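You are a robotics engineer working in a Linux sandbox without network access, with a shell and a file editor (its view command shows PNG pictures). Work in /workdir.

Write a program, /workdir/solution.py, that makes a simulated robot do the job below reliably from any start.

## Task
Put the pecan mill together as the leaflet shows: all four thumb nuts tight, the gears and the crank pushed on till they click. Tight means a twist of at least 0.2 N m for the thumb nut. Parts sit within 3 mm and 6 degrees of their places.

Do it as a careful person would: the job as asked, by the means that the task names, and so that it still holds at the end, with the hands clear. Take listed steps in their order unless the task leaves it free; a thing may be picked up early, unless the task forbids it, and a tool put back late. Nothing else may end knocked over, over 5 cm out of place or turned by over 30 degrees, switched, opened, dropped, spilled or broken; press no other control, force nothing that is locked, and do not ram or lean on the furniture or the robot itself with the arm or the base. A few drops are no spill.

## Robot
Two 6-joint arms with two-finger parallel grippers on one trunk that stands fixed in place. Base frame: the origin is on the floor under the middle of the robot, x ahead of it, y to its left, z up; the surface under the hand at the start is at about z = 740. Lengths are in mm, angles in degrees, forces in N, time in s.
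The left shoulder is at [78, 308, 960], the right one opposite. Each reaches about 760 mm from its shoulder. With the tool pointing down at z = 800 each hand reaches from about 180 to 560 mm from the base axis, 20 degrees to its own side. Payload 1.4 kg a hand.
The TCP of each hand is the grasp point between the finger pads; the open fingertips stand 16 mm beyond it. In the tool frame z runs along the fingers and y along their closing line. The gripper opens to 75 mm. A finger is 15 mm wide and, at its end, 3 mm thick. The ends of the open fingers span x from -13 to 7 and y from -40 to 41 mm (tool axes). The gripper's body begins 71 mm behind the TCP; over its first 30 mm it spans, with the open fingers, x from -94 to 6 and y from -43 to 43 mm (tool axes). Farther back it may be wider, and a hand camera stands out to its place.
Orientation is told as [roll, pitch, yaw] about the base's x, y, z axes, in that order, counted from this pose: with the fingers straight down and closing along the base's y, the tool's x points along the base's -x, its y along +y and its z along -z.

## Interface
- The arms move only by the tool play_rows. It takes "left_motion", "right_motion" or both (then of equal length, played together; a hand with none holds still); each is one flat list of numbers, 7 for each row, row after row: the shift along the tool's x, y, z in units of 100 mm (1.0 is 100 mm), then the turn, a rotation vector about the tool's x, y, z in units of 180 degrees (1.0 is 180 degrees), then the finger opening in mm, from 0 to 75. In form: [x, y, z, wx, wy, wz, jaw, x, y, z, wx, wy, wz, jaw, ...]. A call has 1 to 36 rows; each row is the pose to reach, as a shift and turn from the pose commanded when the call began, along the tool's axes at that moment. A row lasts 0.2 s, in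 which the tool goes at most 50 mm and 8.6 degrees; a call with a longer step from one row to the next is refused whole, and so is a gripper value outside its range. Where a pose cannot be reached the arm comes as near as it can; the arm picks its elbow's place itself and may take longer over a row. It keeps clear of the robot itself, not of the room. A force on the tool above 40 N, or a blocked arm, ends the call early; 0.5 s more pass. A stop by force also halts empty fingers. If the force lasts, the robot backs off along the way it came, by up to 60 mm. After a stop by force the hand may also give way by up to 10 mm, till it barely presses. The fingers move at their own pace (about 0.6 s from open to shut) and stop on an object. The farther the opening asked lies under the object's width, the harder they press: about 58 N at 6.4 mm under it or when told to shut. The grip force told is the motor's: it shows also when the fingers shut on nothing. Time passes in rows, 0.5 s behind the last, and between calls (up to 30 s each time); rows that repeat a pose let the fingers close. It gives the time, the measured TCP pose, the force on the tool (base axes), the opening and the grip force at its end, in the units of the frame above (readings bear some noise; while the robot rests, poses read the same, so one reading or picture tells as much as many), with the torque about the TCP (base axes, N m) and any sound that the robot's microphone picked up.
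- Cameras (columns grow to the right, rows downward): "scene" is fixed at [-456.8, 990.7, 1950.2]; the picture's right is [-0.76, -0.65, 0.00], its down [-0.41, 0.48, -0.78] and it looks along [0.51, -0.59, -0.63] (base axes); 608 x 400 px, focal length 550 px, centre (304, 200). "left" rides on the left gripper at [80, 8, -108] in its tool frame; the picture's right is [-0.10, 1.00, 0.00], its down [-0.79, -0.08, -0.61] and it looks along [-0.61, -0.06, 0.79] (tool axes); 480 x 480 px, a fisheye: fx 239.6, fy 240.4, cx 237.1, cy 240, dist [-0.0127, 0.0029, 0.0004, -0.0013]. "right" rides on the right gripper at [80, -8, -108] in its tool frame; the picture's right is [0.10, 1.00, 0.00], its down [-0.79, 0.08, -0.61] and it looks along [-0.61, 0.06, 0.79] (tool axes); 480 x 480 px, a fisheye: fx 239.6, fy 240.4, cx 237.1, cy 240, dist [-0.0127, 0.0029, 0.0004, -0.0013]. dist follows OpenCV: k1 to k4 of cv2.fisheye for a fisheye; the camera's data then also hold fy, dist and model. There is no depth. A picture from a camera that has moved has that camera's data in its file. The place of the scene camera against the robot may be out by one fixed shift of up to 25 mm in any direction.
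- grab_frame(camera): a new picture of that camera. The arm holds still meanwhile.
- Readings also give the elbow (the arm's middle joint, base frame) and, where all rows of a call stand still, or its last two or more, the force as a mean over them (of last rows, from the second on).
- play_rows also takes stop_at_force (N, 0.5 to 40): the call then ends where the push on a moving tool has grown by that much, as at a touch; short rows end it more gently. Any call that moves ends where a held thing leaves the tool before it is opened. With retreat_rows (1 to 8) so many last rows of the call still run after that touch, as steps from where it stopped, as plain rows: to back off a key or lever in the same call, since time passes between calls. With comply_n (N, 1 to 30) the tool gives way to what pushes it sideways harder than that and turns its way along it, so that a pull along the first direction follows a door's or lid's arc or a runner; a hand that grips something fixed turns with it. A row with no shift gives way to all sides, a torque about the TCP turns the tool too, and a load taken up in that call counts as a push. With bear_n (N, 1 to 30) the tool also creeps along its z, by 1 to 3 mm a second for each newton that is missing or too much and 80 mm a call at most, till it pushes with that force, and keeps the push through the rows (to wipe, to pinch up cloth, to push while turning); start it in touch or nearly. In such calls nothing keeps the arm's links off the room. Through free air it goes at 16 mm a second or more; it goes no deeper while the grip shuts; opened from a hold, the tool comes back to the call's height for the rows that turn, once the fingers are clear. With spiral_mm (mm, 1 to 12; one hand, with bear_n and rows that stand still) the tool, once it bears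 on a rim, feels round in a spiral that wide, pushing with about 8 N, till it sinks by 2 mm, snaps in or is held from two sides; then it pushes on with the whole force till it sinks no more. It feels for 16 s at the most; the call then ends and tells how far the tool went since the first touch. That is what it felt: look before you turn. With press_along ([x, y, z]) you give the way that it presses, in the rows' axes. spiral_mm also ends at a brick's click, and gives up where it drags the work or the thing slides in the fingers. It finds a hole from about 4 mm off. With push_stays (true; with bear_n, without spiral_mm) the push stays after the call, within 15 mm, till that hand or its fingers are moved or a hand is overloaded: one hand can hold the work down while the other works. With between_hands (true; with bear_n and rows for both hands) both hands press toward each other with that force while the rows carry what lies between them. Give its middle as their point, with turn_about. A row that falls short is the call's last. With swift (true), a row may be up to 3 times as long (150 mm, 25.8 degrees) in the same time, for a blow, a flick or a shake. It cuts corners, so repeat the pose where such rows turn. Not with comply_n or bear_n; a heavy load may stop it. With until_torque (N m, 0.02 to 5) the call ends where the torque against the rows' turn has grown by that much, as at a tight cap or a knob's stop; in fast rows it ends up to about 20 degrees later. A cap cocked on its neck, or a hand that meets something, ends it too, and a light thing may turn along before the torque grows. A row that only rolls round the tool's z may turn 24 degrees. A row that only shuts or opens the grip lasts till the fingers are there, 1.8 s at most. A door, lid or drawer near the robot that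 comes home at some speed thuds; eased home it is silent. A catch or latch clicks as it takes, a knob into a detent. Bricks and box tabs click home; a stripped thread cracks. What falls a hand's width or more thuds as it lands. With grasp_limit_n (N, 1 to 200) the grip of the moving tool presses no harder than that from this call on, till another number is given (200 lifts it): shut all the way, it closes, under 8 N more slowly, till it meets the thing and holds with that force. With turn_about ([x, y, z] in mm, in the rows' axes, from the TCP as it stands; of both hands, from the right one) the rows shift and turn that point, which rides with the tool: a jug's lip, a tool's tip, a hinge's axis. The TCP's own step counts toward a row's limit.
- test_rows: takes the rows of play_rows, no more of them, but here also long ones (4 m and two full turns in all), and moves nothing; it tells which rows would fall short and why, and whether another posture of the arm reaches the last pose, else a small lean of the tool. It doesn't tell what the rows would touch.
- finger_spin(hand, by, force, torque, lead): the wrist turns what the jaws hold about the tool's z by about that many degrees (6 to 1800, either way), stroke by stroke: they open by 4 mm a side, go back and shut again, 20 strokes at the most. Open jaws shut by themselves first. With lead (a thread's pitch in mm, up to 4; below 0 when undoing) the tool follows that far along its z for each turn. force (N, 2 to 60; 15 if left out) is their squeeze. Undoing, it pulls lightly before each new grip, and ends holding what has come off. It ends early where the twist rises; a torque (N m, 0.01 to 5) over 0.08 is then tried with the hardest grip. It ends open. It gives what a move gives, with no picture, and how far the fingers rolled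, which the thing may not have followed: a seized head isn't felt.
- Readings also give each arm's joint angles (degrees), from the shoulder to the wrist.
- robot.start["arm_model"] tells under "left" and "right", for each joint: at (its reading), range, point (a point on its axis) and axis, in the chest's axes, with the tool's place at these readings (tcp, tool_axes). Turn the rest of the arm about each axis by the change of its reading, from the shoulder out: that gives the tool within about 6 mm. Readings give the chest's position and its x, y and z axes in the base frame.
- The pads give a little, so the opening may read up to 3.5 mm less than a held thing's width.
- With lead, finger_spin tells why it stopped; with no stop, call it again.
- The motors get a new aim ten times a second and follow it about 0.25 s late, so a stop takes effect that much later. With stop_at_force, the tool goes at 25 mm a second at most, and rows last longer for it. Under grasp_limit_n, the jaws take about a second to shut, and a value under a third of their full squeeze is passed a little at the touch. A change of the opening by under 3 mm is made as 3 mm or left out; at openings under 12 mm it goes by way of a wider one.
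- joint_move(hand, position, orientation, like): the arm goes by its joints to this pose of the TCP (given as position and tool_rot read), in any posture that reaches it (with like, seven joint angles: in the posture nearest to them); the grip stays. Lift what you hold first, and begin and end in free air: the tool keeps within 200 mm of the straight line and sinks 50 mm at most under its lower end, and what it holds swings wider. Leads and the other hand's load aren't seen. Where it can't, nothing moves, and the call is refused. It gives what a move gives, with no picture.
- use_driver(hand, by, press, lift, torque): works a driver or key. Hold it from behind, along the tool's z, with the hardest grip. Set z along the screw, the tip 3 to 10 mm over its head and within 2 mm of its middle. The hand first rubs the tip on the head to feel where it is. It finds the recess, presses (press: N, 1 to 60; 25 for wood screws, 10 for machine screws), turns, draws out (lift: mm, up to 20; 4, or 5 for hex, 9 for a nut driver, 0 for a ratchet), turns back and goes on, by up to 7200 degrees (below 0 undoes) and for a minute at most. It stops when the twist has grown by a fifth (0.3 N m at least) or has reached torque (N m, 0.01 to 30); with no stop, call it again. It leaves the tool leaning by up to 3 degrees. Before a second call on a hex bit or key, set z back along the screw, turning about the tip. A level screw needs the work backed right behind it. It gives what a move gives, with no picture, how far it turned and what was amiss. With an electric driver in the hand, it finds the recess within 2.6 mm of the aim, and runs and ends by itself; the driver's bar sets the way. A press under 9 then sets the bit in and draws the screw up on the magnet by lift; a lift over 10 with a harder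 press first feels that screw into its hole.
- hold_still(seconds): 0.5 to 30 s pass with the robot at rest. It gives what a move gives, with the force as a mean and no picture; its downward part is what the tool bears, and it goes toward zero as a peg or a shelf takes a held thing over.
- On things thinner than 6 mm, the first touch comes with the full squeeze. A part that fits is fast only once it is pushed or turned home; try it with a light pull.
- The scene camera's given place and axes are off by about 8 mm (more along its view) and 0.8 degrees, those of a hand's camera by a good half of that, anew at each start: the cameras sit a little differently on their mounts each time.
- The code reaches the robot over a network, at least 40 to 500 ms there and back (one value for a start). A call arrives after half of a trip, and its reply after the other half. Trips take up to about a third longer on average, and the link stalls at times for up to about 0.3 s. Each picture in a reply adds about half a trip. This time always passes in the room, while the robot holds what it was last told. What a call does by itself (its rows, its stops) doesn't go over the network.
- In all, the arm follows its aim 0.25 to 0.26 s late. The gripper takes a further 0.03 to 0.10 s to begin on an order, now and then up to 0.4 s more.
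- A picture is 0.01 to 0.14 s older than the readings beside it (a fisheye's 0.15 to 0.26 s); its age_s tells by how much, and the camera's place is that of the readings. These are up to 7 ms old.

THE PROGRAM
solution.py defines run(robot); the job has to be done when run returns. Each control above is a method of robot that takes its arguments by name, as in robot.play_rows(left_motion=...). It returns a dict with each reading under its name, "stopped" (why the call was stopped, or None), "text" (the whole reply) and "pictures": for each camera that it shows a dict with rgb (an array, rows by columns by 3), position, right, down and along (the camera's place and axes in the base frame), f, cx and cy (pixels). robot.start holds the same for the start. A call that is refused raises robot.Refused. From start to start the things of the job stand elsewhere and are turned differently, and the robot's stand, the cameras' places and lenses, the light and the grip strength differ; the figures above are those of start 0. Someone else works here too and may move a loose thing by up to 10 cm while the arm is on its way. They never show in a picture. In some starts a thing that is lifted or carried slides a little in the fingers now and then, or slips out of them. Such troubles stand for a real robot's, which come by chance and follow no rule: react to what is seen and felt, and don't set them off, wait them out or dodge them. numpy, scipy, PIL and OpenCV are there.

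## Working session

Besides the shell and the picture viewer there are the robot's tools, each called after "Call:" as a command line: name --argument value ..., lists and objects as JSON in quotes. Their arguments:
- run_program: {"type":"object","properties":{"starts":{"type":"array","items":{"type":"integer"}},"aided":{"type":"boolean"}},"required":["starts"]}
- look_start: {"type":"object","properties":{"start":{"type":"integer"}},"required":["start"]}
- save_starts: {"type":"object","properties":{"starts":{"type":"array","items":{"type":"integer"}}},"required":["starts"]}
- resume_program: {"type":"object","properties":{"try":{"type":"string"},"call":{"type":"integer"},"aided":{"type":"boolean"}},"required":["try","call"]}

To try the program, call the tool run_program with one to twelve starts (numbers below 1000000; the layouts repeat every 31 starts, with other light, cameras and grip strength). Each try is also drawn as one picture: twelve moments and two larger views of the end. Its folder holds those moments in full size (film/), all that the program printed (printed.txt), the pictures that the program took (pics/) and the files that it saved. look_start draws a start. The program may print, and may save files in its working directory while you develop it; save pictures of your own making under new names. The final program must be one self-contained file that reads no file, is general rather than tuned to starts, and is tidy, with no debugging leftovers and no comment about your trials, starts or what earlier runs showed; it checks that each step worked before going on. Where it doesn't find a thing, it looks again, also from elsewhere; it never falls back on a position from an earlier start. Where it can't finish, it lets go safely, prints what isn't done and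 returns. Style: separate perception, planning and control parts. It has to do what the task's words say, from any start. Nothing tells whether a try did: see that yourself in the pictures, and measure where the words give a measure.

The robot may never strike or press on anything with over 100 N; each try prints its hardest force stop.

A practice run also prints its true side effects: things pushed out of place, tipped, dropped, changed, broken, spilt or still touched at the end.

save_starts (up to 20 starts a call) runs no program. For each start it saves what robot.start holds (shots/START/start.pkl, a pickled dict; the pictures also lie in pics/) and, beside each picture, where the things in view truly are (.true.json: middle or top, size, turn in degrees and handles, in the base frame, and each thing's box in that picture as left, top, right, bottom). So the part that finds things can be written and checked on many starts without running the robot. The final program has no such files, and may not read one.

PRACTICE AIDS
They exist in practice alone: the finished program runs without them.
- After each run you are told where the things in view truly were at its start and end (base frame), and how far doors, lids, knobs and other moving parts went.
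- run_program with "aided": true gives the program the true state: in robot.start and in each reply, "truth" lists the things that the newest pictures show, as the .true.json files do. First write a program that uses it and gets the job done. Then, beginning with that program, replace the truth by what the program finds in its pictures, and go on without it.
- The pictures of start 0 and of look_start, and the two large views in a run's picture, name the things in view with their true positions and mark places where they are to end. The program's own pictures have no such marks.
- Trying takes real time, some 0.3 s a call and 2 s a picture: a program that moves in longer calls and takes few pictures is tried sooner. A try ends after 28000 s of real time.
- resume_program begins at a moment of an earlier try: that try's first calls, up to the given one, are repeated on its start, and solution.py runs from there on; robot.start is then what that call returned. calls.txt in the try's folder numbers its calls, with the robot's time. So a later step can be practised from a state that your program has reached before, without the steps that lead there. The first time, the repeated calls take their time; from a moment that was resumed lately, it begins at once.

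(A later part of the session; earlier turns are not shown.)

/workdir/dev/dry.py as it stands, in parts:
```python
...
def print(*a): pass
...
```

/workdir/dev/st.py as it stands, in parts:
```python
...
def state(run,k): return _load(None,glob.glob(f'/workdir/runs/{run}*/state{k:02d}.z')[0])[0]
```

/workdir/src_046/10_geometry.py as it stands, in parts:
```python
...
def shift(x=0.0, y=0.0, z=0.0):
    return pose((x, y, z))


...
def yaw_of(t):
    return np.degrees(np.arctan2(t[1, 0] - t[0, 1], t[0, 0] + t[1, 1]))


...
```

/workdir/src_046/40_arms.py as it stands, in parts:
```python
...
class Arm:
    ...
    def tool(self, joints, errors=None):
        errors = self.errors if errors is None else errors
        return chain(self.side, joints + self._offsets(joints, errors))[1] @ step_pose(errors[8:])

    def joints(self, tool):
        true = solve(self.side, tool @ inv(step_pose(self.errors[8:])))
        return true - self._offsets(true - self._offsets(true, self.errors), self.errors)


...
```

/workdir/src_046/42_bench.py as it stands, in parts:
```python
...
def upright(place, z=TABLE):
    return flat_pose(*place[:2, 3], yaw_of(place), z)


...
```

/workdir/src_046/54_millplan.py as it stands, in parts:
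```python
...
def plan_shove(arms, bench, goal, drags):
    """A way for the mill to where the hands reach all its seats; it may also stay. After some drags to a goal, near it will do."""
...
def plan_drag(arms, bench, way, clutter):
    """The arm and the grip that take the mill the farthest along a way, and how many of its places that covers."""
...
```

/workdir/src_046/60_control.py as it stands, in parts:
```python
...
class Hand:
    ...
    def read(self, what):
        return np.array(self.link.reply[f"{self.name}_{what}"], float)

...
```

```bash
cd /workdir && cat > /tmp/a.py <<'E'
exec(open('/workdir/dev/pics.py').read())
np.set_printoptions(precision=1,suppress=True,linewidth=200)
shop=state('046_start186',2)
b=shop.bench
print(b.mill)
b.mill=upright(b.mill)
sh=plan_shove(shop.arms,b,None,0)
print(sh.way[-1][:2,3],yaw_of(sh.way[-1]),len(sh.way))
arm,grip,count=plan_drag(shop.arms,b,sh.way,b.clutter)
print(arm.side,count); print(grip.tool.round(2), grip.width)
t=b.mill@grip.tool
print(t.round(2)); print(arm.joints(t), arm.joints(t@shift(z=-50)))
E
python3 /tmp/a.py; cat src/40_arms.py | sed -n 1,198p
```

```text
[[ -0.    1.    0.  509.4]
 [ -1.   -0.    0.   -2.6]
 [  0.    0.    1.  740.1]
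 [  0.    0.    0.    1. ]]
[ 390. -125.] -149.99999999985002 16
-1 16
[[ -0.   -1.    0.   47. ]
 [ -0.9   0.    0.3  -2.8]
 [ -0.3   0.   -0.9 111. ]
 [  0.    0.    0.    1. ]] 6
[[ -0.9   0.    0.3 505.3]
 [  0.    1.   -0.  -49.6]
 [ -0.3   0.   -0.9 851. ]
 [  0.    0.    0.    1. ]]
[28.4 52.6 57.7 51.2 97.8 32.3] [29.5 47.3 56.5 57.9 98.1 33.4]
# ---------------------------------------------------------------- the arms: kinematics and calibration

SIDES = {"left": 1, "right": -1}
OPEN = 75.0
LIMITS = np.array([[-148, 173], [-46, 118], [2, 175], [-88, 88], [2, 178], [-118, 118]], float)
UPPER_ARM, FOREARM, FOREARM_BEND, WRIST, MOTOR = 264.0, 252.24, np.radians(13.76), 74.0, 72.0
TOOL_OUT, TOOL_ASIDE = 166.0, 44.0
STIFFNESS = np.array([80.0, 80.0, 80.0, 10.0, 10.0, 10.0])  # N m a radian


def arm_base(side):
    return np.array([60.0, 300.0 * side, 960.0])


def chain(side, joints):
    """For joint angles: the places of shoulder, elbow, wrist bend, wrist centre and wrist motor, and the tool's pose."""
    swing_, shoulder, elbow, bend, wave, roll = np.moveaxis(np.radians(joints), -1, 0)[..., None]
    out = np.cos(swing_) * X - side * np.sin(swing_) * Y

    def lean(angle):
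        return out * np.sin(angle) + Z * np.cos(angle)

    pitch = shoulder + elbow + bend
    links = np.cumsum([arm_base(side) + 20 * out, UPPER_ARM * lean(shoulder), FOREARM * lean(shoulder + elbow - FOREARM_BEND),
                       WRIST * lean(pitch), MOTOR * lean(pitch - np.pi / 2)], axis=0)
    z = lean(pitch) * np.sin(wave) - side * np.cross(Z, out) * np.cos(wave)
    x = lean(pitch + np.pi / 2)
    x = x * np.cos(roll) - side * np.cross(z, x) * np.sin(roll)
    tool = np.zeros(x.shape[:-1] + (4, 4))
    tool[..., :3, :] = np.stack([x, np.cross(z, x), z, links[3] + TOOL_OUT * z + TOOL_ASIDE * x], axis=-1)
    tool[..., 3, 3] = 1
    return np.moveaxis(links, 0, -2), tool


def solve(side, tool):
    """Joint angles for tool poses, never with the elbow quite stretched; not a number where the arm is too short by much."""
    x, z = tool[..., :3, 0], tool[..., :3, 2]
    wrist = tool[..., :3, 3] - TOOL_OUT * z - TOOL_ASIDE * x - arm_base(side)
    out = unit(wrist * (1, 1, 0))
    pitch = np.arctan2(np.sum(z * out, -1), z[..., 2]) % (2 * np.pi)
    wave = np.arccos(np.clip(-side * np.sum(z * np.cross(Z, out), -1), -1, 1))
    u, v = np.sum(wrist * out, -1) - 20 - WRIST * np.sin(pitch), wrist[..., 2] - WRIST * np.cos(pitch)
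    cosine = (u * u + v * v - UPPER_ARM ** 2 - FOREARM ** 2) / (2 * UPPER_ARM * FOREARM)
    fold = np.arccos(np.where(abs(cosine) <= 1.04, np.clip(cosine, -1, 0.988), np.nan))
    shoulder = np.arctan2(u, v) - np.arctan2(FOREARM * np.sin(fold), UPPER_ARM + FOREARM * np.cos(fold))
    elbow = fold + FOREARM_BEND
    x0 = out * np.cos(pitch)[..., None] - Z * np.sin(pitch)[..., None]
    roll = np.arctan2(np.sum(np.cross(x0, x) * z, -1), np.sum(x0 * x, -1))
    swing_ = np.arctan2(-side * out[..., 1], out[..., 0])
    return np.degrees(np.stack([swing_, shoulder, elbow, pitch - shoulder - elbow, wave, -side * roll], axis=-1))


def leeway(joints):
    """Degrees left to the nearest joint limit; two mm of reach that the elbow has to spare count as one."""
    room = np.minimum(joints - LIMITS[:, 0], LIMITS[:, 1] - joints)
    room[..., 2] = np.minimum(room[..., 2], 63 - 65 * np.cos(np.radians(joints[..., 2]) - FOREARM_BEND))
    return np.nan_to_num(room.min(axis=-1), nan=-99.0)


def jacobian(side, joints):
    """For each joint the shift (m) and the turn (rad) of the tool, in base axes, for a radian of that joint."""
    tools = chain(side, joints[..., None, :] + np.vstack([np.zeros(6), 0.01 * np.eye(6)]))[1]
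    steps = (tools[..., 1:, :3, :] - tools[..., :1, :3, :]) / np.radians(0.01)
    turns = steps[..., :3] @ tools[..., :1, :3, :3].swapaxes(-1, -2)
    return np.concatenate([steps[..., 3] / 1000, turns[..., (2, 0, 1), (1, 2, 0)]], axis=-1)


def strained(side, joints, force, torque=(0, 0, 0)):
    """The aims at which the soft joints, where they are, exert a force and a torque."""
    return joints + np.degrees(jacobian(side, joints) @ np.r_[force, torque] / STIFFNESS)


class Arm:
    """Where a hand truly is for given readings. Its errors: joint offsets, two sags and a step of the tool."""

    EXPECTED = np.r_[0, -0.3, -1.6, 0, 0, 0, 0.25, 1.4, np.zeros(6)]
    DOUBT = np.r_[1.5, 1.5, 1.5, 2.5, 2.5, 2.5, 0.15, 0.5, 1.0, 0.7, 1.0, 0.2, 0.2, 0.3]

    def __init__(self, side, mount):
        self.side, self.errors = side, self.EXPECTED.copy()
        self.told_mount = self.mount = mount

    @staticmethod
    def _offsets(joints, errors):
        angles = np.radians(np.cumsum(joints[..., 1:4], axis=-1))
        fore = np.sin(angles[..., 1] - FOREARM_BEND) + 0.5 * np.sin(angles[..., 2]) * np.sin(np.radians(joints[..., 4]))
        offsets = np.zeros(joints.shape) + errors[:6]
        offsets[..., 1] += errors[6] * (1.5 * np.sin(angles[..., 0]) + fore)
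        offsets[..., 2] += errors[7] * fore
        return offsets

    def tool(self, joints, errors=None):
        errors = self.errors if errors is None else errors
        return chain(self.side, joints + self._offsets(joints, errors))[1] @ step_pose(errors[8:])

    def joints(self, tool):
        true = solve(self.side, tool @ inv(step_pose(self.errors[8:])))
        return true - self._offsets(true - self._offsets(true, self.errors), self.errors)


def camera_doubt(place, millimetres, degrees):
    """The doubt about a thing's place, in its own axes, that comes from a doubt about the camera's."""
    carry = adjoint(inv(place))
    return carry @ spread(*[millimetres] * 3, *[degrees] * 3) @ carry.T


def bench_doubt(place, sideways, upward, yaw, tilt=0.3):
    """The doubt, in its own axes, about the place of a thing that lies on the bench."""
    carry = adjoint(pose(rotation=place[:3, :3].T))
    return carry @ spread(sideways, sideways, upward, tilt, tilt, yaw) @ carry.T


def fit_noise(fit):
    """The doubt that a fit leaves, in the thing's axes: a thing's size tells its distance only roughly."""
    ray = inv(fit.place)[:3, 3]
    noise = inv(fit.info + 1e-4 * np.eye(6)) + camera_doubt(fit.place, 0.7, 0.2)
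    noise[:3, :3] += np.outer(ray, ray) * (0.012 if fit.count > 300 else 0.04) ** 2
    return noise


def merge(place, doubt, measures):
    """The likeliest place for a guess and for measured places, each with its doubt; outliers count less."""
    steps = np.array([pose_step(inv(place) @ seen) for seen, _ in measures])
    weights, step = inv(np.array([noise for _, noise in measures])), np.zeros(6)
    for slack in (1e4, 100, 20, 10):
        counted = weights / (1 + np.einsum("ni,nij,nj->n", steps - step, weights, steps - step) / slack)[:, None, None]
        step = np.linalg.solve(inv(doubt) + counted.sum(axis=0), np.einsum("nij,nj->i", counted, steps))
    return place @ step_pose(step)


class Landmark:
    """A thing at rest on the bench. Sightings may still shift it and turn it about the upright."""

    def __init__(self, place, height_doubt=0.3):
        self.first, self.step, self.doubt = place, np.zeros(4), np.array([40, 40, height_doubt, 15])

    def moved(self, step):
        return pose(self.first[:3, 3] + step[:3], turn(Z, step[3]) @ self.first[:3, :3])

    @property
    def place(self):
        return self.moved(self.step)


Sighting = namedtuple("Sighting", "arm joints landmark place weight")


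class Calibration:
    """Fits both arms' errors and the landmarks' places to all sightings so far."""

    def __init__(self, arms):
        self.arms, self.sightings = list(arms), []
        self.doubts = {arm: spread(*Arm.DOUBT) for arm in arms}

    def add(self, view, landmark, fit):
        self.sightings.append(Sighting(view.arm, view.joints, landmark, fit.place, inv(fit_noise(fit))))

    @staticmethod
    def _cameras(arm, joints):
        """A camera's poses for the arm's errors as they are, and with each of them a little greater."""
        trials = arm.errors + 0.01 * np.eye(len(arm.errors) + 1)[:, 1:]
        return np.array([arm.tool(joints, errors) for errors in trials]) @ arm.mount

    def solve(self, rounds=2):
        marks = list(dict.fromkeys(s.landmark for s in self.sightings))
        size = len(Arm.DOUBT)
        firm = np.concatenate([Arm.DOUBT] * 2 + [mark.doubt for mark in marks]) ** -2.0
        for _ in range(rounds):
            drift = np.concatenate([arm.errors - Arm.EXPECTED for arm in self.arms] + [mark.step for mark in marks])
            normal, pull = np.diag(firm), -firm * drift
            places = np.array([[mark.moved(mark.step + d) for d in 0.01 * np.eye(5)[:, 1:]] for mark in marks])
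            for k, arm in enumerate(self.arms):
                seen = [s for s in self.sightings if s.arm is arm]
                if not seen:
                    continue
                which = np.array([marks.index(s.landmark) for s in seen])
                cameras = self._cameras(arm, np.array([s.joints for s in seen])) @ np.array([s.place for s in seen])
                there = inv(places[which]).swapaxes(0, 1)
                misses = pose_step(np.concatenate([there[0] @ cameras, there[1:] @ cameras[0]]))
                rates = ((misses[0] - misses[1:]) / 0.01).swapaxes(0, 1)
                for s, index, miss, rate in zip(seen, which, misses[0], rates):
                    columns = np.r_[k * size:(k + 1) * size, 2 * size + 4 * index + np.arange(4)]
                    weighed = rate @ s.weight / (1 + miss @ s.weight @ miss / 10)
                    normal[np.ix_(columns, columns)] += weighed @ rate.T
                    pull[columns] += weighed @ miss
            doubt = inv(normal)
            step = doubt @ pull
            for k, arm in enumerate(self.arms):
                own = slice(k * size, (k + 1) * size)
                arm.errors, self.doubts[arm] = arm.errors + step[own], doubt[own, own]
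            for mark, change in zip(marks, step[2 * size:].reshape(-1, 4)):
                mark.step = mark.step + change

    def doubt(self, view, place):
        """The doubt, in its own axes, about where a thing at a known place shows in a picture."""
        seen = inv(self._cameras(view.arm, view.joints)) @ place
        rates = pose_step(inv(seen[0]) @ seen[1:]) / 0.01
        return rates.T @ self.doubts[view.arm] @ rates + camera_doubt(seen[0], 0.8, 0.3)
```

```bash
cd /workdir && sed -n 1,12p src/25_parts.py; cat src/50_planning.py; grep -n "def plan_braces" -A22 src/52_transfer.py
```

```text
# ---------------------------------------------------------------- the kit and the hand
# The mill's axes: origin on the bench under the rollers' gap, x along the mill, -y to its front, z up.

TABLE = 740.0
FLOOR, SILL, TOP, STUD_TOP = 5.5, 89.3, 149.4, 169.2
KNOB_OUT = 17.3  # how far the catch box's knob stands out
SLOT_Y, AXLE_X, AXLE_Z, PLATE = 44.0, 20.0, 114.2, 4.0
STUDS = [(x, y) for y in (44.0, -44.0) for x in (-74.0, 74.0)]
LEVEL = spin(X, 90)  # lays a z axis level, pointing to the front
SIGNS = (1, -1)


# ---------------------------------------------------------------- planning: clearances, grips and routes

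ROBOT = Shape([Piece(p.corners) for p in [box((-90, 171), (-455, 455), (810, 910)), box((-80, 85), (-90, 90), (890, 1700))]
               + [barrel(80, (890, 1040), arm_base(side)[:2]) for side in SIGNS]])  # with the distance that it keeps from itself
BARRED = 1e4  # the cost of a step that is not clear


class Balls:
    """Balls as an obstacle."""

    def __init__(self, balls):
        self.balls = balls
        self.corners = np.vstack([balls[:, :3] - balls[:, 3:], balls[:, :3] + balls[:, 3:]])

    def depth(self, points):
        return (cdist(points, self.balls[:, :3]) - self.balls[:, 3]).min(axis=1)


def arm_balls(side, joints):
    """Balls along the forearm and the wrist, and round the wrist's motor."""
    stations, radii = (1, 1.25, 1.5, 1.75, 2, 2.5, 3.5, 4), (52, 52, 52, 52, 52, 52, 36, 37)
    centres = np.maximum(1 - abs(np.subtract.outer(stations, range(5))), 0) @ chain(side, joints)[0]
    return np.concatenate([centres, np.broadcast_to(np.c_[list(radii)], centres.shape[:-1] + (1,))], axis=-1)


def arm_body(side, joints, tool, balls, margin=20.0):
    """An arm with its hand's balls as an obstacle to the other arm. The robot keeps a margin round the bulky parts."""
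    balls = np.vstack([carried(tool, balls), arm_balls(side, joints)])
    balls[:, 3] += margin * (balls[:, 3] > 12.5)
    return Balls(balls), np.eye(4)


def clearance(balls, obstacles, enough=30.0, floor=TABLE):
    """For each set of balls its least distance from the bench top and the obstacles (shapes with their places)."""
    least = np.minimum(enough, (balls[..., 2] - balls[..., 3]).min(axis=-1) - floor)
    low, high = (balls[..., :3] - balls[..., 3:]).min(axis=1) - enough, (balls[..., :3] + balls[..., 3:]).max(axis=1) + enough
    for shape, place in obstacles:
        corners = apply(place, shape.corners)
        sets = np.flatnonzero((least > -3) & np.all((low < corners.max(0)) & (high > corners.min(0)), axis=1))
        if len(sets):
            local, radii = apply(inv(place), balls[sets, :, :3]), balls[sets, :, 3]
            room = np.maximum(shape.corners.min(0) - local, local - shape.corners.max(0)).max(axis=-1) - radii
            near = room < least[sets, None]
            room[near] = np.maximum(room[near], shape.depth(local[near]) - radii[near])
            least[sets] = np.minimum(least[sets], room.min(axis=-1))
    return least


def strain(arm, ways, jaw, obstacles, least=1.0):
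    """How awkward each way (a row of tool poses) is for an arm: infinite where it cannot be gone. The first obstacle is the robot."""
    joints = arm.joints(ways)
    room = leeway(joints).min(axis=-1) - np.where(np.ptp(joints, axis=-2).max(axis=-1) > 70, 99, 0)
    free = np.where(room > max(1.5 + least, 0.5), 30.0, -99.0)
    for k in range(ways.shape[1]):
        left = np.flatnonzero(free > least)
        for some in np.array_split(left, len(left) // 200 + 1) if len(left) else ():
            balls = np.concatenate([carried(ways[some, k], hand_balls(jaw)), arm_balls(arm.side, joints[some, k])], axis=1)
            free[some] = np.minimum(free[some], clearance(balls, obstacles))
    costs, clear = np.full(len(ways), np.inf), free > least
    if clear.any():
        spare = clearance(arm_balls(arm.side, joints[clear, 0]), obstacles[1:], floor=0)  # the links' places are known but roughly
        costs[clear] = 8 / np.maximum(room[clear], 1) + 4 / (free[clear] - least + 1.5) + (30 - spare) ** 2 / 200
    return costs


def shifted(tools, steps):
    """Each tool pose moved by each of the steps (base axes)."""
    return np.array([shift(*step) for step in steps]) @ tools[:, None]


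def backed(tools, distances):
    """Each tool pose drawn back along its fingers by each of the distances."""
    return tools[:, None] @ np.array([shift(z=-d) for d in distances])


def joint_line(a, b):
    """Joint positions, two degrees apart, from one to another."""
    return np.linspace(a, b, int(abs(np.subtract(b, a)).max() / 2) + 2)


def route(arm, start, goal, balls, obstacles, bumps, chance, laden):
    """Joint waypoints to a goal that keep a hand's balls clear, and by how much their room falls short of ample.

    Bumps are joint positions at which the arm has been stopped. A laden hand keeps low. The waypoints are None if no way is found.
    """
    def room(joints):
        free = clearance(np.concatenate([carried(arm.tool(joints), balls), arm_balls(arm.side, joints)], axis=1), obstacles)
        return np.min([free] + [2 * abs(joints - bump).max(axis=1) - 6 for bump in bumps], axis=0)

    @lru_cache(maxsize=None)
    def rate(a, b):
        steps = joint_line(a, b)
        needs = np.min([end + 1.5 * abs(steps - joints).max(axis=1) - 2 for end, joints in zip(ends, (start, goal))], axis=0)
        free = room(steps)
        lack = np.maximum(np.minimum(needs, 25) - free, 0)
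        high = np.maximum(arm.tool(steps)[:, 2, 3] - max(ceiling, TABLE + 110), 0).sum() / 25 if laden else 0
        return np.sum(lack ** 2) / 4 + high + BARRED * np.sum(free < np.minimum(needs, 4)), lack.max()

    def cost(way, limit=np.inf):
        total = np.linalg.norm(np.diff(way, axis=0), axis=1).sum() + 10 * len(way)
        for leg in sorted(zip(way, way[1:]), key=lambda leg: np.linalg.norm(np.subtract(*leg))):
            total += rate(*leg)[0] if total < limit else 0
        return total

    def exits(end):
        tool = arm.tool(end)
        steps = [70 * Z, 150 * Z, 220 * Z, -70 * tool[:3, 2], 150 * Z - 70 * unit((tool[:3, 3] - arm_base(arm.side)) * (1, 1, 0))]
        legs = [[end - lift * np.eye(6)[1]] for lift in (8, 18, 32)]
        legs += [arm.joints(shifted(tool[None], [step / 2, step])[0]) for step in steps]
        return [[end]] + [[end, *leg] for leg in legs if leeway(np.array(leg)).min() > min(2, leeway(end))]

    def detour(way):
        k = chance.integers(1, len(way))
        joints = np.add(way[k - 1], chance.random() * np.subtract(way[k], way[k - 1]))
        joints += chance.normal((0, -0.7, 0, 0, 0, 0)) * chance.choice((5, 14))
        return [*way[:k], np.clip(joints, LIMITS[:, 0] + 3, LIMITS[:, 1] - 3), *way[k + chance.integers(1 + (k + 1 < len(way))):]]

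    ends, ceiling, best = room(np.array([start, goal])), arm.tool(np.array([start, goal]))[:, 2, 3].max(), (np.inf, None)
    ways = [out + in_[::-1] for out in exits(start) for in_ in exits(goal)]
    for count in range(len(ways) + 200):
        if count >= len(ways) and best[0] < cost(best[1], 0) + (30 if count < len(ways) + 50 else BARRED):
            break
        way = [tuple(joints) for joints in (ways[count] if count < len(ways) else detour(best[1]))]
        best = min(best, (cost(way, best[0]), way), key=lambda option: option[0])
    return np.array(best[1][1:]) if best[0] < BARRED else None, max(rate(*leg)[1] for leg in zip(best[1], best[1][1:]))


SURVEY = np.array([[-28, 11, 99, 71, 90, -28], [-21, 40, 57, 71, 89, 59], [14, 38, 60, 67, 91, -76],
                   [42, 32, 68, 68, 91, -28], [26, 39, 58, 68, 89, 66], [21, 7, 103, 70, 90, 21]], float)
PARK = np.array([-45, 0, 105, 70, 90, -15], float)
OVERHEAD = 955.0


Outlook = namedtuple("Outlook", "distances pitches lowest")
GAZE = Outlook((250, 300, 360), (-50, -35, -20, -5, 10), TABLE + 120)
CLOSE = GAZE._replace(distances=(170, 220, 280))
SIDELONG = Outlook((165, 195), (-57, -46, -35), TABLE + 55)


def lookouts(arm, target, outlook):
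    """Joint positions at which a hand's camera sees a spot clear of the fingers."""
    sight = np.array([-0.31, 0, 0.95])
    tools = np.array([pose(target, turn(Z, yaw) @ turn(Y, 180 + pitch) @ turn(X, roll)) @ shift(*-far * sight - arm.mount[:3, 3])
                      for yaw in range(0, 360, 20) for pitch in outlook.pitches for roll in (-30, -15, 0, 15, 30)
                      for far in outlook.distances])
    joints = arm.joints(tools)
    balls = np.concatenate([carried(tools, hand_balls(75)), arm_balls(arm.side, joints)], axis=1)
    return joints[(leeway(joints) > 6) & ((balls[..., 2] - balls[..., 3]).min(axis=1) > outlook.lowest - 18)]


def spread_out(choices, taken, count):
    """So many of the choices, each as unlike the taken ones as can be."""
    taken = list(taken)
    for _ in range(count if len(choices) else 0):
        taken.append(choices[np.linalg.norm(choices[:, None] - np.array(taken), axis=2).min(axis=1).argmax()])
        yield taken[-1]
65:def plan_braces(arm, mill, other, tool):
66-    """Poses, in the mill's axes, at which a hand can steady the mill; first those far from the other arm."""
67-    tools, strains, rooms = braces(arm, mill, other, tool[None])
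68-    return [inv(mill) @ tools[k] for k in np.argsort(strains - np.minimum(rooms[:, 0], 90) / 12) if rooms[k, 0] > -15]
69-
70-
71-def seat_strains(arm, grips, seat, mill, obstacles, wanted=True, least=1.0):
72-    steps = np.vstack([np.outer((0, 0.15, 0.3, 0.65), seat.lead * seat.out), seat.hover]) @ mill[:3, :3].T
73-
74-    def ways(tools):
75-        return np.concatenate([shifted(tools, steps), backed(tools, (20, 50))], axis=1)
76-
77-    strains = grip_strains(arm, grips, mill @ seat.stops, ways, SEAT_SLACK, obstacles, wanted, least)
78-    if seat in PRESS_SEATS:
79-        tools = (mill @ seat.stops @ np.array([grip.tool for grip in grips])[:, None])[np.isfinite(strains)]
80-        room = braces(Arm(-arm.side, arm.mount), mill, arm, tools)[2].max(axis=0, initial=-30)
81-        strains[np.isfinite(strains)] += np.maximum(55 - room, 0) / 12
82-    return strains
83-
84-
85-def grip_costs(kind):
86-    return np.array([grip.cost for grip in kind.grips])
87-
```

```bash
cd /workdir && sed -n 1,215p src/52_transfer.py
```

```text
# ---------------------------------------------------------------- planning: taking parts to their seats

Pick = namedtuple("Pick", "cost arm grip part place jaw")  # place: the part's, turned as the grip wants it
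Put = namedtuple("Put", "cost hold place taker")  # taker: the other hand's pick, or None if the part is laid down
NO_PUT = Put(np.inf, None, None, None)
PICK_SLACK, SEAT_SLACK = 14, 5  # by how much the fingers open beyond a part's width
BRACE_JAW = 18
USUAL_PUSH = 22.0  # N, to click a gear on


def before(seat, mill):
    """The robot and the mill, as it is when a seat's turn comes."""
    earlier = LEAFLET[:LEAFLET.index(seat)] if seat in LEAFLET else []
    return [(ROBOT, np.eye(4)), (FRAME, mill)] + [(other.kind.shape, mill @ other.place) for other in earlier]


def grip_strains(arm, grips, places, ways, slack, obstacles, wanted=True, least=1.0):
    """For each grip on a part and each place of the part, the strain of the way that goes with them."""
    strains = np.full((len(grips), len(places)), np.inf)
    tools, widths, _ = map(np.array, zip(*grips))
    for width in set(widths):
        some = np.flatnonzero((widths == width) & wanted)
        poses = (places @ tools[some, None]).reshape(-1, 4, 4)
        found = np.full(len(poses), np.inf)
        reached = np.flatnonzero(leeway(arm.joints(poses)) > 0) if len(some) else []
        if len(reached):
            found[reached] = strain(arm, ways(poses[reached]), min(OPEN, width + slack), obstacles, least)
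        strains[some] = found.reshape(len(some), len(places))
    return strains


def bench_strains(arm, grips, places, obstacles, wanted=True, least=1.0, slack=PICK_SLACK):
    def ways(tools):
        return np.concatenate([backed(tools, (0, 15, 35, 55)), shifted(tools, [40 * Z])], axis=1)

    return grip_strains(arm, grips, places, ways, slack, obstacles, wanted, least)


def bracing(push):
    """The force with which a hand holds the mill against a push."""
    return -push * np.clip(0.8 - 11.2 / np.linalg.norm(push), 0, 0.4) - 14 * Z


def braces(arm, mill, other, poses):
    """The poses at which a hand can hold the seated hopper, their strains, and their room from the other arm as it pushes at some poses.

    The robot keeps the arms' aims apart, which lie far beyond the hands then.
    """
    def bulk(one, joints):
        return np.concatenate([carried(one.tool(joints), hand_balls(BRACE_JAW)[-26::2]), arm_balls(one.side, joints)], axis=1)

    def room(a, b):
        gaps = cdist(a.reshape(-1, 4)[:, :3], b.reshape(-1, 4)[:, :3]) - a.reshape(-1, 4)[:, 3:] - b.reshape(-1, 4)[:, 3]
        return gaps.reshape(a.shape[:2] + b.shape[:2]).min(axis=(1, 3))

    places, push = mill @ HOPPER_SEAT.place @ HOPPER.turns, USUAL_PUSH * mill[:3, 1]
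    strains = bench_strains(arm, HOPPER.grips, places, before(HOPPER_SEAT, mill))
    tools = (places @ np.array([grip.tool for grip in HOPPER.grips])[:, None])[np.isfinite(strains)]
    holding, pushing = arm.joints(tools), other.joints(poses)
    aims = strained(arm.side, holding, bracing(push)), strained(other.side, pushing, push)
    rooms = np.minimum(room(bulk(arm, holding), bulk(other, pushing)) - 10, room(bulk(arm, aims[0]), bulk(other, aims[1])))
    return tools, strains[np.isfinite(strains)] + np.maximum(10 - leeway(aims[0]), 0) / 5, rooms


def plan_braces(arm, mill, other, tool):
    """Poses, in the mill's axes, at which a hand can steady the mill; first those far from the other arm."""
    tools, strains, rooms = braces(arm, mill, other, tool[None])
    return [inv(mill) @ tools[k] for k in np.argsort(strains - np.minimum(rooms[:, 0], 90) / 12) if rooms[k, 0] > -15]


def seat_strains(arm, grips, seat, mill, obstacles, wanted=True, least=1.0):
    steps = np.vstack([np.outer((0, 0.15, 0.3, 0.65), seat.lead * seat.out), seat.hover]) @ mill[:3, :3].T

    def ways(tools):
        return np.concatenate([shifted(tools, steps), backed(tools, (20, 50))], axis=1)

    strains = grip_strains(arm, grips, mill @ seat.stops, ways, SEAT_SLACK, obstacles, wanted, least)
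    if seat in PRESS_SEATS:
        tools = (mill @ seat.stops @ np.array([grip.tool for grip in grips])[:, None])[np.isfinite(strains)]
        room = braces(Arm(-arm.side, arm.mount), mill, arm, tools)[2].max(axis=0, initial=-30)
        strains[np.isfinite(strains)] += np.maximum(55 - room, 0) / 12
    return strains


def grip_costs(kind):
    return np.array([grip.cost for grip in kind.grips])


def seat_costs(arms, seat, mill, obstacles):
    """For each arm and each grip, what it takes to bring a part into its seat."""
    return np.array([seat_strains(arm, seat.kind.grips, seat, mill, obstacles, seat.serving).min(axis=1)
                     for arm in arms]) + grip_costs(seat.kind)


def onward_costs(arms, seat, bench, *without):
    """The costs of seating a part as the bench is now, but for some loose parts."""
    costs = seat_costs(arms, seat, bench.mill, bench.obstacles(*without))
    for arm, spurned in bench.spurned:
        costs[arms.index(arm), [grip is spurned for grip in seat.kind.grips]] += 5
    return costs


def picks(arms, part, obstacles, onward=None):
    """The ways to pick a part up, the best first, given what each arm's grips cost from there on."""
    kind, found = part.kind, []
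    places = part.place @ kind.turns
    shunned = part.shunned(places @ np.array([grip.tool for grip in kind.grips])[:, None])
    for arm, costs in zip(arms, [grip_costs(kind)] * len(arms) if onward is None else onward):
        strains = bench_strains(arm, kind.grips, places, obstacles, np.isfinite(costs)) + costs[:, None] + shunned
        found += [Pick(row.min(), arm, grip, part, places[row.argmin()], min(OPEN, grip.width + PICK_SLACK))
                  for grip, row in zip(kind.grips, strains) if row.min() < np.inf]
    return sorted(found, key=lambda pick: pick.cost)


def headroom(kind, place, tool, jaw):
    """How far open fingers can sink from a pose before they touch a lying part or the bench; None if that is far."""
    drops = np.arange(-3, 12.5, 0.5)
    floor = apply(place, kind.shape.corners)[:, 2].min()
    free = clearance(carried(shifted(tool[None], np.outer(drops, -Z))[0], hand_balls(jaw)), [(kind.shape, place)], floor=floor)
    return drops[np.argmax(free < 0.2)] if free[0] > 0.2 > free.min() else None


def skewed_picks(arms, part, obstacles):
    """Picks for a part that no hand can meet squarely: the fingers come askew and turn it as they shut."""
    kind, found = part.kind, []
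    around = obstacles + [(kind.shape, part.place)]
    for angle in range(12, kind.skew_limit + 1, 12):
        skews = np.array([shift(z=8) @ spin(axis, angle) @ shift(z=-8) for axis in circle(1, 0, 12)[:-1, [0, 2, 1]]])
        for grip in kind.grips:
            places = (part.place @ kind.turns[:, None] @ grip.tool @ skews @ inv(grip.tool)).reshape(-1, 4, 4)
            for arm in arms:
                row = bench_strains(arm, [grip], places, around, slack=PICK_SLACK + 0.6 * angle)[0] + grip.cost + angle / 8
                if row.min() < np.inf:
                    found.append(Pick(row.min(), arm, grip, part, places[row.argmin()], min(OPEN, grip.width + PICK_SLACK + 0.6 * angle)))
        if len(found) > 3:
            break
    return sorted(found, key=lambda pick: pick.cost)


def any_picks(arms, part, obstacles):
    return some_of(picks(arms, part, obstacles) or skewed_picks(arms, part, obstacles))


def some_of(holds, count=24):
    """The best holds and an even choice of the others."""
    return holds[:count // 3] + holds[count // 3::len(holds) // (count - count // 3) + 1]


def resting_places(part, room, near):
    """Free places for a part to lie in, spot by spot, from a point outward. One that has tumbled may lie as it did."""
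    kind = part.kind
    rests = [rest for rest in kind.rests if apply(rest.place, kind.shape.corners)[:, 2].min() < 10]
    rests += [rest for rest in kind.tumbles if rest.place[2, :3] @ part.place[2, :3] > 0.95]
    turned = np.array([spin(Z, yaw) @ rest.place for rest in rests for yaw in np.arange(0, max(rest.period, 1), 20)])
    outlines = carried(turned, kind.balls[::3])[..., :2]
    spots, rooms = CELLS[::3, ::3].reshape(-1, 2), room[::3, ::3].ravel()
    order = np.argsort(np.linalg.norm(spots - near, axis=1) - 2 * np.minimum(rooms, kind.shape.radius + 35))
    spots = spots[order[rooms[order] > 20]]
    while len(spots):
        spot, free = spots[0], room[cell_of(outlines + spots[0])].min(axis=1) > 16
        spots = spots[np.linalg.norm(spots - spot, axis=1) > 45 * free.any()]
        if free.any():
            yield shift(*spot, TABLE) @ turned[free]


def plan_rest(arms, holds, onward, room, near, obstacles, least=1.0):
    """The best of some holds and a place to lay the part down in, from where there are many ways to take it on."""
    best, kind = NO_PUT, holds[0].part.kind
    for count, places in enumerate(resting_places(holds[0].part, room, near)):
        alike = (places[:, None] @ kind.turns).reshape(-1, 4, 4)
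        there = np.full((len(holds), len(alike)), np.inf)
        for arm in arms:
            own = [k for k, hold in enumerate(holds) if hold.arm is arm]
            if own:
                there[own] = bench_strains(arm, [holds[k].grip for k in own], alike, obstacles, least=least)
        there += np.array([hold.cost for hold in holds])[:, None]
        reached = np.isfinite(there).any(axis=0).reshape(len(places), -1).any(axis=1).repeat(len(kind.turns))
        if reached.any():
            on = np.vstack([bench_strains(arm, kind.grips, alike[reached], obstacles, np.isfinite(costs)) + costs[:, None]
                            for arm, costs in zip(arms, onward)]).reshape(len(arms) * len(kind.grips), -1, len(kind.turns))
            costs = there[:, reached] - 0.5 * np.logaddexp.reduce(-2 * on, axis=(0, 2)).repeat(len(kind.turns))
            k, place = np.unravel_index(costs.argmin(), costs.shape)
            if costs[k, place] < best.cost:
                best = Put(costs[k, place], holds[k], alike[reached][place], None)
        if best.cost < 3 + count or count > (24 if best.hold else 70):
            break
    return best


def plan_drop(hold, bench):
    """A place at which a held part just meets the bench, for want of one in which it can lie; or None."""
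    shape, room = hold.kind.shape, bench.room()[::8, ::8]
    leans = SPINS[::3] @ spin(Y, 160) @ inv(hold.grip.tool)
    height = TABLE - min(apply(leans[0], shape.corners)[:, 2].min(), -18)
    spots = CELLS[::8, ::8][room >= min(shape.radius + 25, 0.8 * room.max())]
    places = np.concatenate([shift(*spot, height) @ leans for spot in spots])
    strains = bench_strains(hold.arm, [hold.grip], places, bench.obstacles(), least=-1.0)[0]
    return places[strains.argmin()] if strains.min() < np.inf else None


def offering_poses(arm):
    """Poses of a hand that holds a part out to the other one, above the mill."""
    tools = np.array([pose((x, y * arm.side, 1070), turn(Z, -yaw * arm.side) @ turn(Y, pitch) @ turn(Z, roll))
                      for x in (360, 440) for y in (-40, 40) for yaw in (0, 30, 60, 90)
                      for pitch in (70, 95, 120, 145) for roll in range(0, 360, 20)])
    return tools[leeway(arm.joints(tools)) > 8]


def finger_sweep(tool, width, jaw):
    """A hand's balls as it holds a part at a pose, and as it comes or goes with its fingers open."""
    return np.array([carried(tool, hand_balls(width)), *carried(backed(tool[None], (0, 25, 55))[0], hand_balls(jaw))])


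def plan_meeting(arms, kind, hold, onward, obstacles):
    """A place in the air where the other hand can take a held part with a grip that takes it on."""
```

```bash
cd /workdir && grep -h "STOP" runs/04[3-6]*/log.txt | cut -c1-260 | head -60; grep -c STOP runs/04[3-6]*/log.txt | grep -v ":0"
```

```text
 1543   STOP left at [13.4 50.1 49.7 18.6 72.0 -24.8] rows [-14.2 71.3 41.6 15.9 68.3 -44.5] [48.3 37.5 75.3 17.4 84.2 -6.4] [stopped in row 15 (left hand): the held thing left the tool; the commanded pose is now the measured one]
 2135   STOP left at [17.1 30.4 82.3 34.6 70.5 -16.5] rows [15.0 46.6 74.0 39.8 78.0 -26.6] [21.6 6.7 94.1 26.5 59.8 -0.5] [stopped in row 5 (left hand): the held thing left the tool; the commanded pose is now the measured one]
 3169   STOP left at [39.7 23.5 102.6 24.9 76.5 -24.1] rows [32.5 25.6 114.6 15.3 63.1 -43.9] [49.6 30.4 80.0 32.0 95.4 4.0] [stopped in row 4 (left hand): the held thing left the tool; the commanded pose is now the measured one]
 5204 DEVSTOP time
  420   STOP left at [45.6 30.9 112.8 38.9 67.4 -82.2] rows [46.0 31.8 113.2 37.4 68.1 -82.0] [46.0 27.2 110.9 44.2 68.1 -82.0] [stops so far: 1, the hardest at 40 N stopped in row 4 (left hand): the force on the tool passed its limit at 40 N (the readings are
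 1096   STOP left at [7.2 17.5 106.0 67.5 83.0 13.1] rows [-6.3 35.4 106.5 67.6 105.5 -31.2] [1.4 21.9 128.5 39.8 64.8 71.3] [stops so far: 1, the hardest at 40 N stopped in row 19 (left hand): the held thing left the tool; the commanded pose is now the measur
 1798   STOP right at [23.8 54.4 40.7 65.8 55.8 -52.2] rows [28.6 39.0 72.7 35.8 79.6 -12.6] [28.9 37.7 74.0 34.3 79.6 -12.6] [stops so far: 1, the hardest at 40 N stopped in row 10 (right hand): the held thing left the tool; the commanded pose is now the meas
 2251   STOP right at [20.5 37.3 134.7 -63.9 46.5 -9.1] rows [17.5 35.7 131.3 -67.5 58.3 -6.9] [18.4 34.9 133.8 -70.7 64.0 -5.8] [stops so far: 2, the hardest at 40 N stopped in row 6 (right hand): the arm was blocked; the commanded pose is now the measured on
 2743   STOP left at [19.7 36.0 72.2 74.9 90.0 44.1] rows [20.6 37.4 71.0 77.1 87.9 38.9] [20.6 37.5 71.6 76.4 88.8 38.9] [stops so far: 2, the hardest at 40 N stopped in row 24 (left hand): the held thing left the tool; the commanded pose is now the measured 
 3309   STOP right at [23.9 36.5 97.2 35.6 99.3 28.7] rows [17.0 26.7 112.8 35.9 107.2 53.9] [28.8 43.1 86.8 35.3 93.6 13.1] [stops so far: 2, the hardest at 40 N stopped in row 7 (right hand): the held thing left the tool; the commanded pose is now the measur
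 2480   STOP right at [7.7 34.3 102.0 19.3 68.8 -26.8] rows [-3.0 33.7 106.6 9.1 77.2 -15.5] [32.2 35.7 91.0 41.9 48.8 -51.6] [stopped in row 6 (right hand): the held thing left the tool; the commanded pose is now the measured one]
 2624   STOP right at [6.5 -10.3 118.2 75.8 121.7 93.5] rows [6.4 -0.4 138.8 45.0 122.1 93.6] [51.8 38.9 49.2 64.9 90.6 1.6] [stopped in row 11 (right hand): the held thing left the tool; the commanded pose is now the measured one]
 2790   STOP right at [-0.5 -6.2 120.6 14.9 71.9 -31.0] rows [-21.0 6.5 139.4 3.6 58.5 -49.2] [59.9 32.8 63.0 49.1 109.4 22.3] [stopped in row 14 (right hand): the held thing left the tool; the commanded pose is now the measured one]
  303   STOP left at [-26.0 61.1 61.9 8.1 77.9 -6.4] rows [-25.9 64.0 62.7 4.2 77.6 -6.2] [-25.9 60.3 60.8 8.9 77.6 -6.2] [stopped in row 8 (left hand): the held thing left the tool; the commanded pose is now the measured one]
 5116   STOP left at [-5.4 5.2 110.1 30.2 94.5 12.6] rows [-24.6 20.4 117.8 14.0 104.2 30.0] [1.6 8.7 106.7 36.1 90.0 5.5] [stopped in row 8 (left hand): the held thing left the tool; the commanded pose is now the measured one]
 5205 DEVSTOP time
 1774   STOP right at [-12.1 28.9 133.0 39.2 80.8 34.8] rows [-12.5 32.1 134.1 33.8 78.6 33.1] [-12.5 34.6 134.6 31.2 78.6 33.1] [stops so far: 1 stopped in row 10 (right hand): the arm was blocked (hand on something outside); the commanded pose is now the mea
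 2124   STOP left at [20.2 43.5 59.8 77.5 89.1 31.1] rows [20.0 44.8 58.6 79.8 88.8 30.8] [20.4 44.8 59.3 79.1 88.4 30.8] [stops so far: 1 stopped in row 27 (left hand): the held thing left the tool; the commanded pose is now the measured one]
 2480   STOP left at [51.5 23.9 90.7 67.9 86.0 -96.3] rows [50.1 20.9 93.9 66.6 87.8 -112.6] [49.7 21.1 94.4 65.9 87.8 -112.6] [stops so far: 1 stopped in row 26 (left hand): the held thing left the tool; the commanded pose is now the measured one]
 3039   STOP right at [33.5 11.7 149.5 -8.5 52.5 -41.7] rows [34.0 18.5 151.0 -16.9 52.3 -40.9] [34.0 9.3 148.9 -6.1 52.3 -40.9] [stops so far: 1 stopped in row 7 (right hand): the held thing left the tool; the commanded pose is now the measured one]
 4302   STOP left at [54.8 53.2 56.3 51.0 117.1 -104.0] rows [55.0 61.2 55.6 51.4 117.3 -103.8] [31.9 9.6 90.0 46.3 81.8 -39.4] [stops so far: 1 stopped in row 5 (left hand): the held thing left the tool; the commanded pose is now the measured one]
 3194   STOP left at [10.9 43.8 57.2 65.4 83.4 -32.8] rows [10.3 42.3 58.5 66.8 85.1 -33.5] [10.7 42.3 59.6 66.1 84.2 -33.5] [stopped in row 22 (left hand): the held thing left the tool; the commanded pose is now the measured one]
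 1771   STOP left at [44.8 33.8 75.5 72.2 88.5 -112.5] rows [44.7 34.9 74.3 72.1 90.2 -113.4] [44.2 33.6 75.7 70.6 89.3 -113.4] [stopped in row 26 (left hand): the held thing left the tool; the commanded pose is now the measured one]
 1837   STOP left at [46.2 17.8 85.6 44.1 98.8 15.6] rows [59.6 36.5 91.8 32.8 83.5 -21.1] [18.7 23.9 82.8 66.2 108.2 62.6] [stopped in row 13 (left hand): the held thing left the tool; the commanded pose is now the measured one]
 3135   STOP left at [62.6 50.9 77.2 17.6 95.7 1.6] rows [62.5 53.7 77.7 13.0 95.3 1.5] [62.5 50.0 76.1 18.3 95.3 1.5] [stopped in row 7 (left hand): the held thing left the tool; the commanded pose is now the measured one]
 3202   STOP left at [60.9 49.7 84.8 0.5 87.8 -6.4] rows [61.1 52.9 85.3 -3.8 87.5 -6.1] [61.1 48.6 84.1 1.3 87.5 -6.1] [stopped in row 7 (left hand): the held thing left the tool; the commanded pose is now the measured one]
 2090   STOP left at [34.3 19.6 96.0 63.0 88.4 -107.4] rows [34.2 19.5 96.4 61.8 90.0 -111.8] [33.8 18.2 97.3 61.2 89.6 -111.8] [stopped in row 25 (left hand): the held thing left the tool; the commanded pose is now the measured one]
 1135   STOP left at [32.1 60.6 28.2 65.4 48.8 -96.0] rows [32.1 60.1 27.4 88.0 48.4 -96.0] [32.6 61.7 22.6 88.0 48.4 -95.2] [stops so far: 1 stopped in row 5 (left hand): the arm was blocked; the commanded pose is now the measured one]
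 1161   STOP left at [32.0 52.6 42.9 76.8 49.2 -90.2] rows [32.3 53.8 42.8 80.5 49.6 -93.6] [32.0 54.4 41.7 80.4 49.6 -94.0] [stops so far: 2 stopped in row 26 (left hand): the arm was blocked; the commanded pose is now the measured one]
 3431   STOP right at [17.2 2.4 84.0 25.4 118.6 13.7] rows [7.3 16.5 85.6 29.5 111.6 -3.3] [55.9 13.8 97.5 28.5 144.2 82.1] [stops so far: 2 stopped in row 7 (right hand): the held thing left the tool; the commanded pose is now the measured one]
 3758   STOP left at [19.6 0.8 106.5 10.2 48.2 -25.3] rows [20.1 0.8 105.8 10.1 47.8 -25.6] [20.1 0.8 105.8 10.1 47.8 -25.6] [stops so far: 2 stopped in row 1 (left hand): the held thing left the tool; the commanded pose is now the measured one]
 3863   STOP right at [9.5 17.1 107.6 17.7 85.9 -5.3] rows [9.8 24.7 107.2 17.7 86.1 -5.5] [13.3 32.7 64.0 58.2 29.1 39.9] [stops so far: 2 stopped in row 3 (right hand): the held thing left the tool; the commanded pose is now the measured one]
 3934   STOP right at [53.1 44.2 83.8 58.9 92.7 -48.3] rows [39.5 21.9 81.8 80.9 96.5 -27.1] [52.9 46.6 82.9 57.3 93.2 -48.7] [stops so far: 2 stopped in row 19 (right hand): the held thing left the tool; the commanded pose is now the measured one]
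  388   STOP left at [38.7 31.1 110.6 26.6 114.6 65.4] rows [37.8 34.4 111.7 21.2 117.2 66.9] [37.8 29.6 109.8 27.9 117.2 66.9] [stopped in row 8 (left hand): the held thing left the tool; the commanded pose is now the measured one]
  391   STOP left at [44.6 20.5 108.2 29.9 109.5 44.2] rows [40.1 28.3 109.7 27.6 113.2 60.4] [40.8 32.8 106.8 18.0 108.2 38.7] [stopped in row 6 (left hand): the held thing left the tool; the commanded pose is now the measured one]
  638   STOP left at [5.6 -1.4 130.2 42.6 85.6 -46.9] rows [-9.8 -4.6 148.8 36.6 72.7 -92.4] [40.6 25.3 81.9 62.8 107.1 54.8] [stopped in row 9 (left hand): the held thing left the tool; the commanded pose is now the measured one]
 5585   STOP left at [52.4 9.2 119.2 12.1 74.5 -22.0] rows [60.7 38.8 98.5 9.6 50.3 -48.4] [43.0 -11.0 135.3 2.0 101.6 8.9] [stopped in row 10 (left hand): the held thing left the tool; the commanded pose is now the measured one]
 5906   STOP left at [50.1 14.4 104.3 55.2 97.0 -107.8] rows [49.6 14.7 103.6 55.8 99.6 -108.0] [49.3 14.2 104.9 54.2 98.7 -108.0] [stopped in row 25 (left hand): the held thing left the tool; the commanded pose is now the measured one]
 5914   STOP left at [50.3 14.4 104.7 54.8 97.2 -107.5] rows [49.3 15.5 103.9 54.4 99.6 -107.1] [49.3 14.3 105.2 53.8 98.7 -108.0] [stopped in row 25 (left hand): the held thing left the tool; the commanded pose is now the measured one]
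 5941   STOP left at [50.6 15.3 103.5 55.3 96.8 -105.4] rows [49.5 15.7 105.1 54.7 99.6 -108.1] [49.2 14.5 105.6 53.2 98.7 -108.1] [stopped in row 24 (left hand): the held thing left the tool; the commanded pose is now the measured one]
 5948   STOP left at [50.5 15.3 103.5 55.2 96.7 -104.3] rows [49.2 15.2 105.4 53.4 99.6 -108.1] [49.2 14.7 105.8 52.8 98.7 -108.1] [stopped in row 24 (left hand): the held thing left the tool; the commanded pose is now the measured one]
 5992   STOP left at [66.2 69.8 51.0 38.0 45.1 -64.7] rows [66.2 68.5 51.2 37.4 44.5 -64.7] [66.5 70.2 51.7 36.7 45.8 -64.9] [left hand out of reach, approached as far as the arm can: row 3 (row 3: the arm would meet the robot's body; short by 3.0 mm and 0.0 d
 6002 DEVSTOP time
  244   STOP right at [12.8 57.5 65.7 1.2 62.2 22.5] rows [15.3 59.0 66.7 5.8 60.7 20.7] [3.0 -10.4 118.9 27.4 75.7 -43.7] [stopped in row 6 (right hand): the held thing left the tool; the commanded pose is now the measured one]
  349   STOP right at [23.9 18.8 115.7 38.4 65.0 -43.7] rows [46.8 36.0 95.7 30.7 68.4 -37.9] [21.7 24.9 120.7 18.8 66.7 -49.4] [stopped in row 21 (right hand): the held thing left the tool; the commanded pose is now the measured one]
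 6009 DEVSTOP time
 1571   STOP right at [52.6 16.5 100.1 62.4 123.5 88.5] rows [53.3 17.7 100.0 62.9 121.5 89.4] [53.3 17.8 100.1 62.7 121.5 89.4] [stopped in row 26 (right hand): the held thing left the tool; the commanded pose is now the measured one]
 2427   STOP right at [-0.9 24.4 115.3 34.4 91.3 5.3] rows [-1.0 28.4 117.3 27.4 91.3 5.4] [-1.0 23.6 115.0 34.5 91.3 5.4] [stopped in row 8 (right hand): the held thing left the tool; the commanded pose is now the measured one]
 2518   STOP right at [19.2 28.9 109.0 35.9 94.5 9.5] rows [1.4 25.3 114.6 34.7 96.3 30.3] [26.2 30.9 106.0 36.5 93.4 1.0] [stopped in row 8 (right hand): the held thing left the tool; the commanded pose is now the measured one]
 1391   STOP left at [29.4 45.5 86.7 45.9 88.6 -109.5] rows [29.5 43.5 85.2 49.5 88.6 -109.3] [29.2 47.5 87.1 44.4 88.3 -109.3] [stopped in row 8 (left hand): the held thing left the tool; the commanded pose is now the measured one]
 1864   STOP left at [47.3 40.8 117.7 -29.8 101.5 11.7] rows [46.6 43.3 116.3 -27.7 102.3 11.5] [46.6 45.4 116.2 -29.7 102.3 11.5] [stops so far: 1 stopped in row 10 (left hand): the arm was blocked (hand on something outside); the commanded pose is now the me
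 1886   STOP left at [46.4 39.8 115.8 -20.4 99.8 11.0] rows [46.3 40.4 116.5 -25.5 101.0 11.5] [45.6 42.4 113.1 -21.8 100.2 10.8] [stops so far: 2 stopped in row 6 (left hand): the arm was blocked (hand on something outside); the commanded pose is now the meas
  984   STOP left at [-39.2 34.6 98.8 38.2 59.4 -75.3] rows [-38.8 37.8 101.1 31.6 59.1 -75.2] [-38.8 33.7 98.8 37.9 59.1 -75.2] [stopped in row 8 (left hand): the held thing left the tool; the commanded pose is now the measured one]
 2167   STOP left at [9.1 45.2 54.3 67.5 89.4 1.4] rows [9.6 43.1 56.5 69.2 85.3 -22.5] [9.9 43.0 57.3 68.9 84.8 -22.5] [stopped in row 18 (left hand): the held thing left the tool; the commanded pose is now the measured one]
 2363   STOP left at [9.5 44.1 57.5 64.8 86.8 -9.5] rows [9.9 44.4 57.5 67.8 85.7 -22.5] [9.9 43.0 59.1 67.1 84.8 -22.5] [stopped in row 20 (left hand): the held thing left the tool; the commanded pose is now the measured one]
 3318   STOP right at [33.2 32.8 75.5 15.0 94.1 3.6] rows [2.2 30.8 115.8 -14.0 114.9 22.1] [51.0 44.2 48.9 34.2 81.0 -8.4] [stopped in row 13 (right hand): the held thing left the tool; the commanded pose is now the measured one]
 3466   STOP left at [34.1 50.1 56.3 21.2 100.7 11.0] rows [34.2 57.9 56.1 22.0 100.1 11.6] [8.9 6.7 95.8 47.8 59.5 -44.5] [stopped in row 5 (left hand): the held thing left the tool; the commanded pose is now the measured one]
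 2567   STOP right at [32.8 29.8 89.0 22.6 79.2 -9.1] rows [35.2 30.0 88.8 25.6 89.7 3.1] [35.2 28.8 90.1 24.1 89.7 3.1] [stopped in row 22 (right hand): the held thing left the tool; the commanded pose is now the measured one]
  410   STOP left at [41.3 6.2 100.5 7.0 111.6 34.1] rows [-9.9 52.6 59.4 47.9 48.6 -66.8] [41.6 38.7 101.1 6.9 112.2 34.6] [stopped in row 26 (left hand): the held thing left the tool; the commanded pose is now the measured one]
 6004 DEVSTOP time
runs/043_start143/log.txt:4
runs/043_start144/log.txt:6
runs/043_start145/log.txt:3
runs/043_start146/log.txt:3
runs/043_start147/log.txt:5
runs/043_start148/log.txt:1
runs/043_start151/log.txt:4
runs/043_start153/log.txt:1
runs/044_start155/log.txt:6
runs/044_start156/log.txt:2
runs/044_start157/log.txt:8
runs/044_start158/log.txt:3
runs/044_start159/log.txt:3
runs/044_start161/log.txt:3
runs/044_start162/log.txt:5
runs/044_start163/log.txt:1
runs/044_start164/log.txt:2
runs/044_start165/log.txt:2
runs/044_start166/log.txt:2
runs/045_start168/log.txt:4
runs/045_start169/log.txt:1
runs/045_start170/log.txt:4
runs/045_start171/log.txt:2
runs/045_start172/log.txt:3
runs/045_start173/log.txt:3
runs/045_start175/log.txt:3
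runs/045_start176/log.txt:1
runs/045_start177/log.txt:1
runs/045_start178/log.txt:3
runs/046_start179/log.txt:2
runs/046_start181/log.txt:1
runs/046_start184/log.txt:1
runs/046_start186/log.txt:2
runs/046_start188/log.txt:3
runs/046_start189/log.txt:1
runs/046_start190/log.txt:1
```

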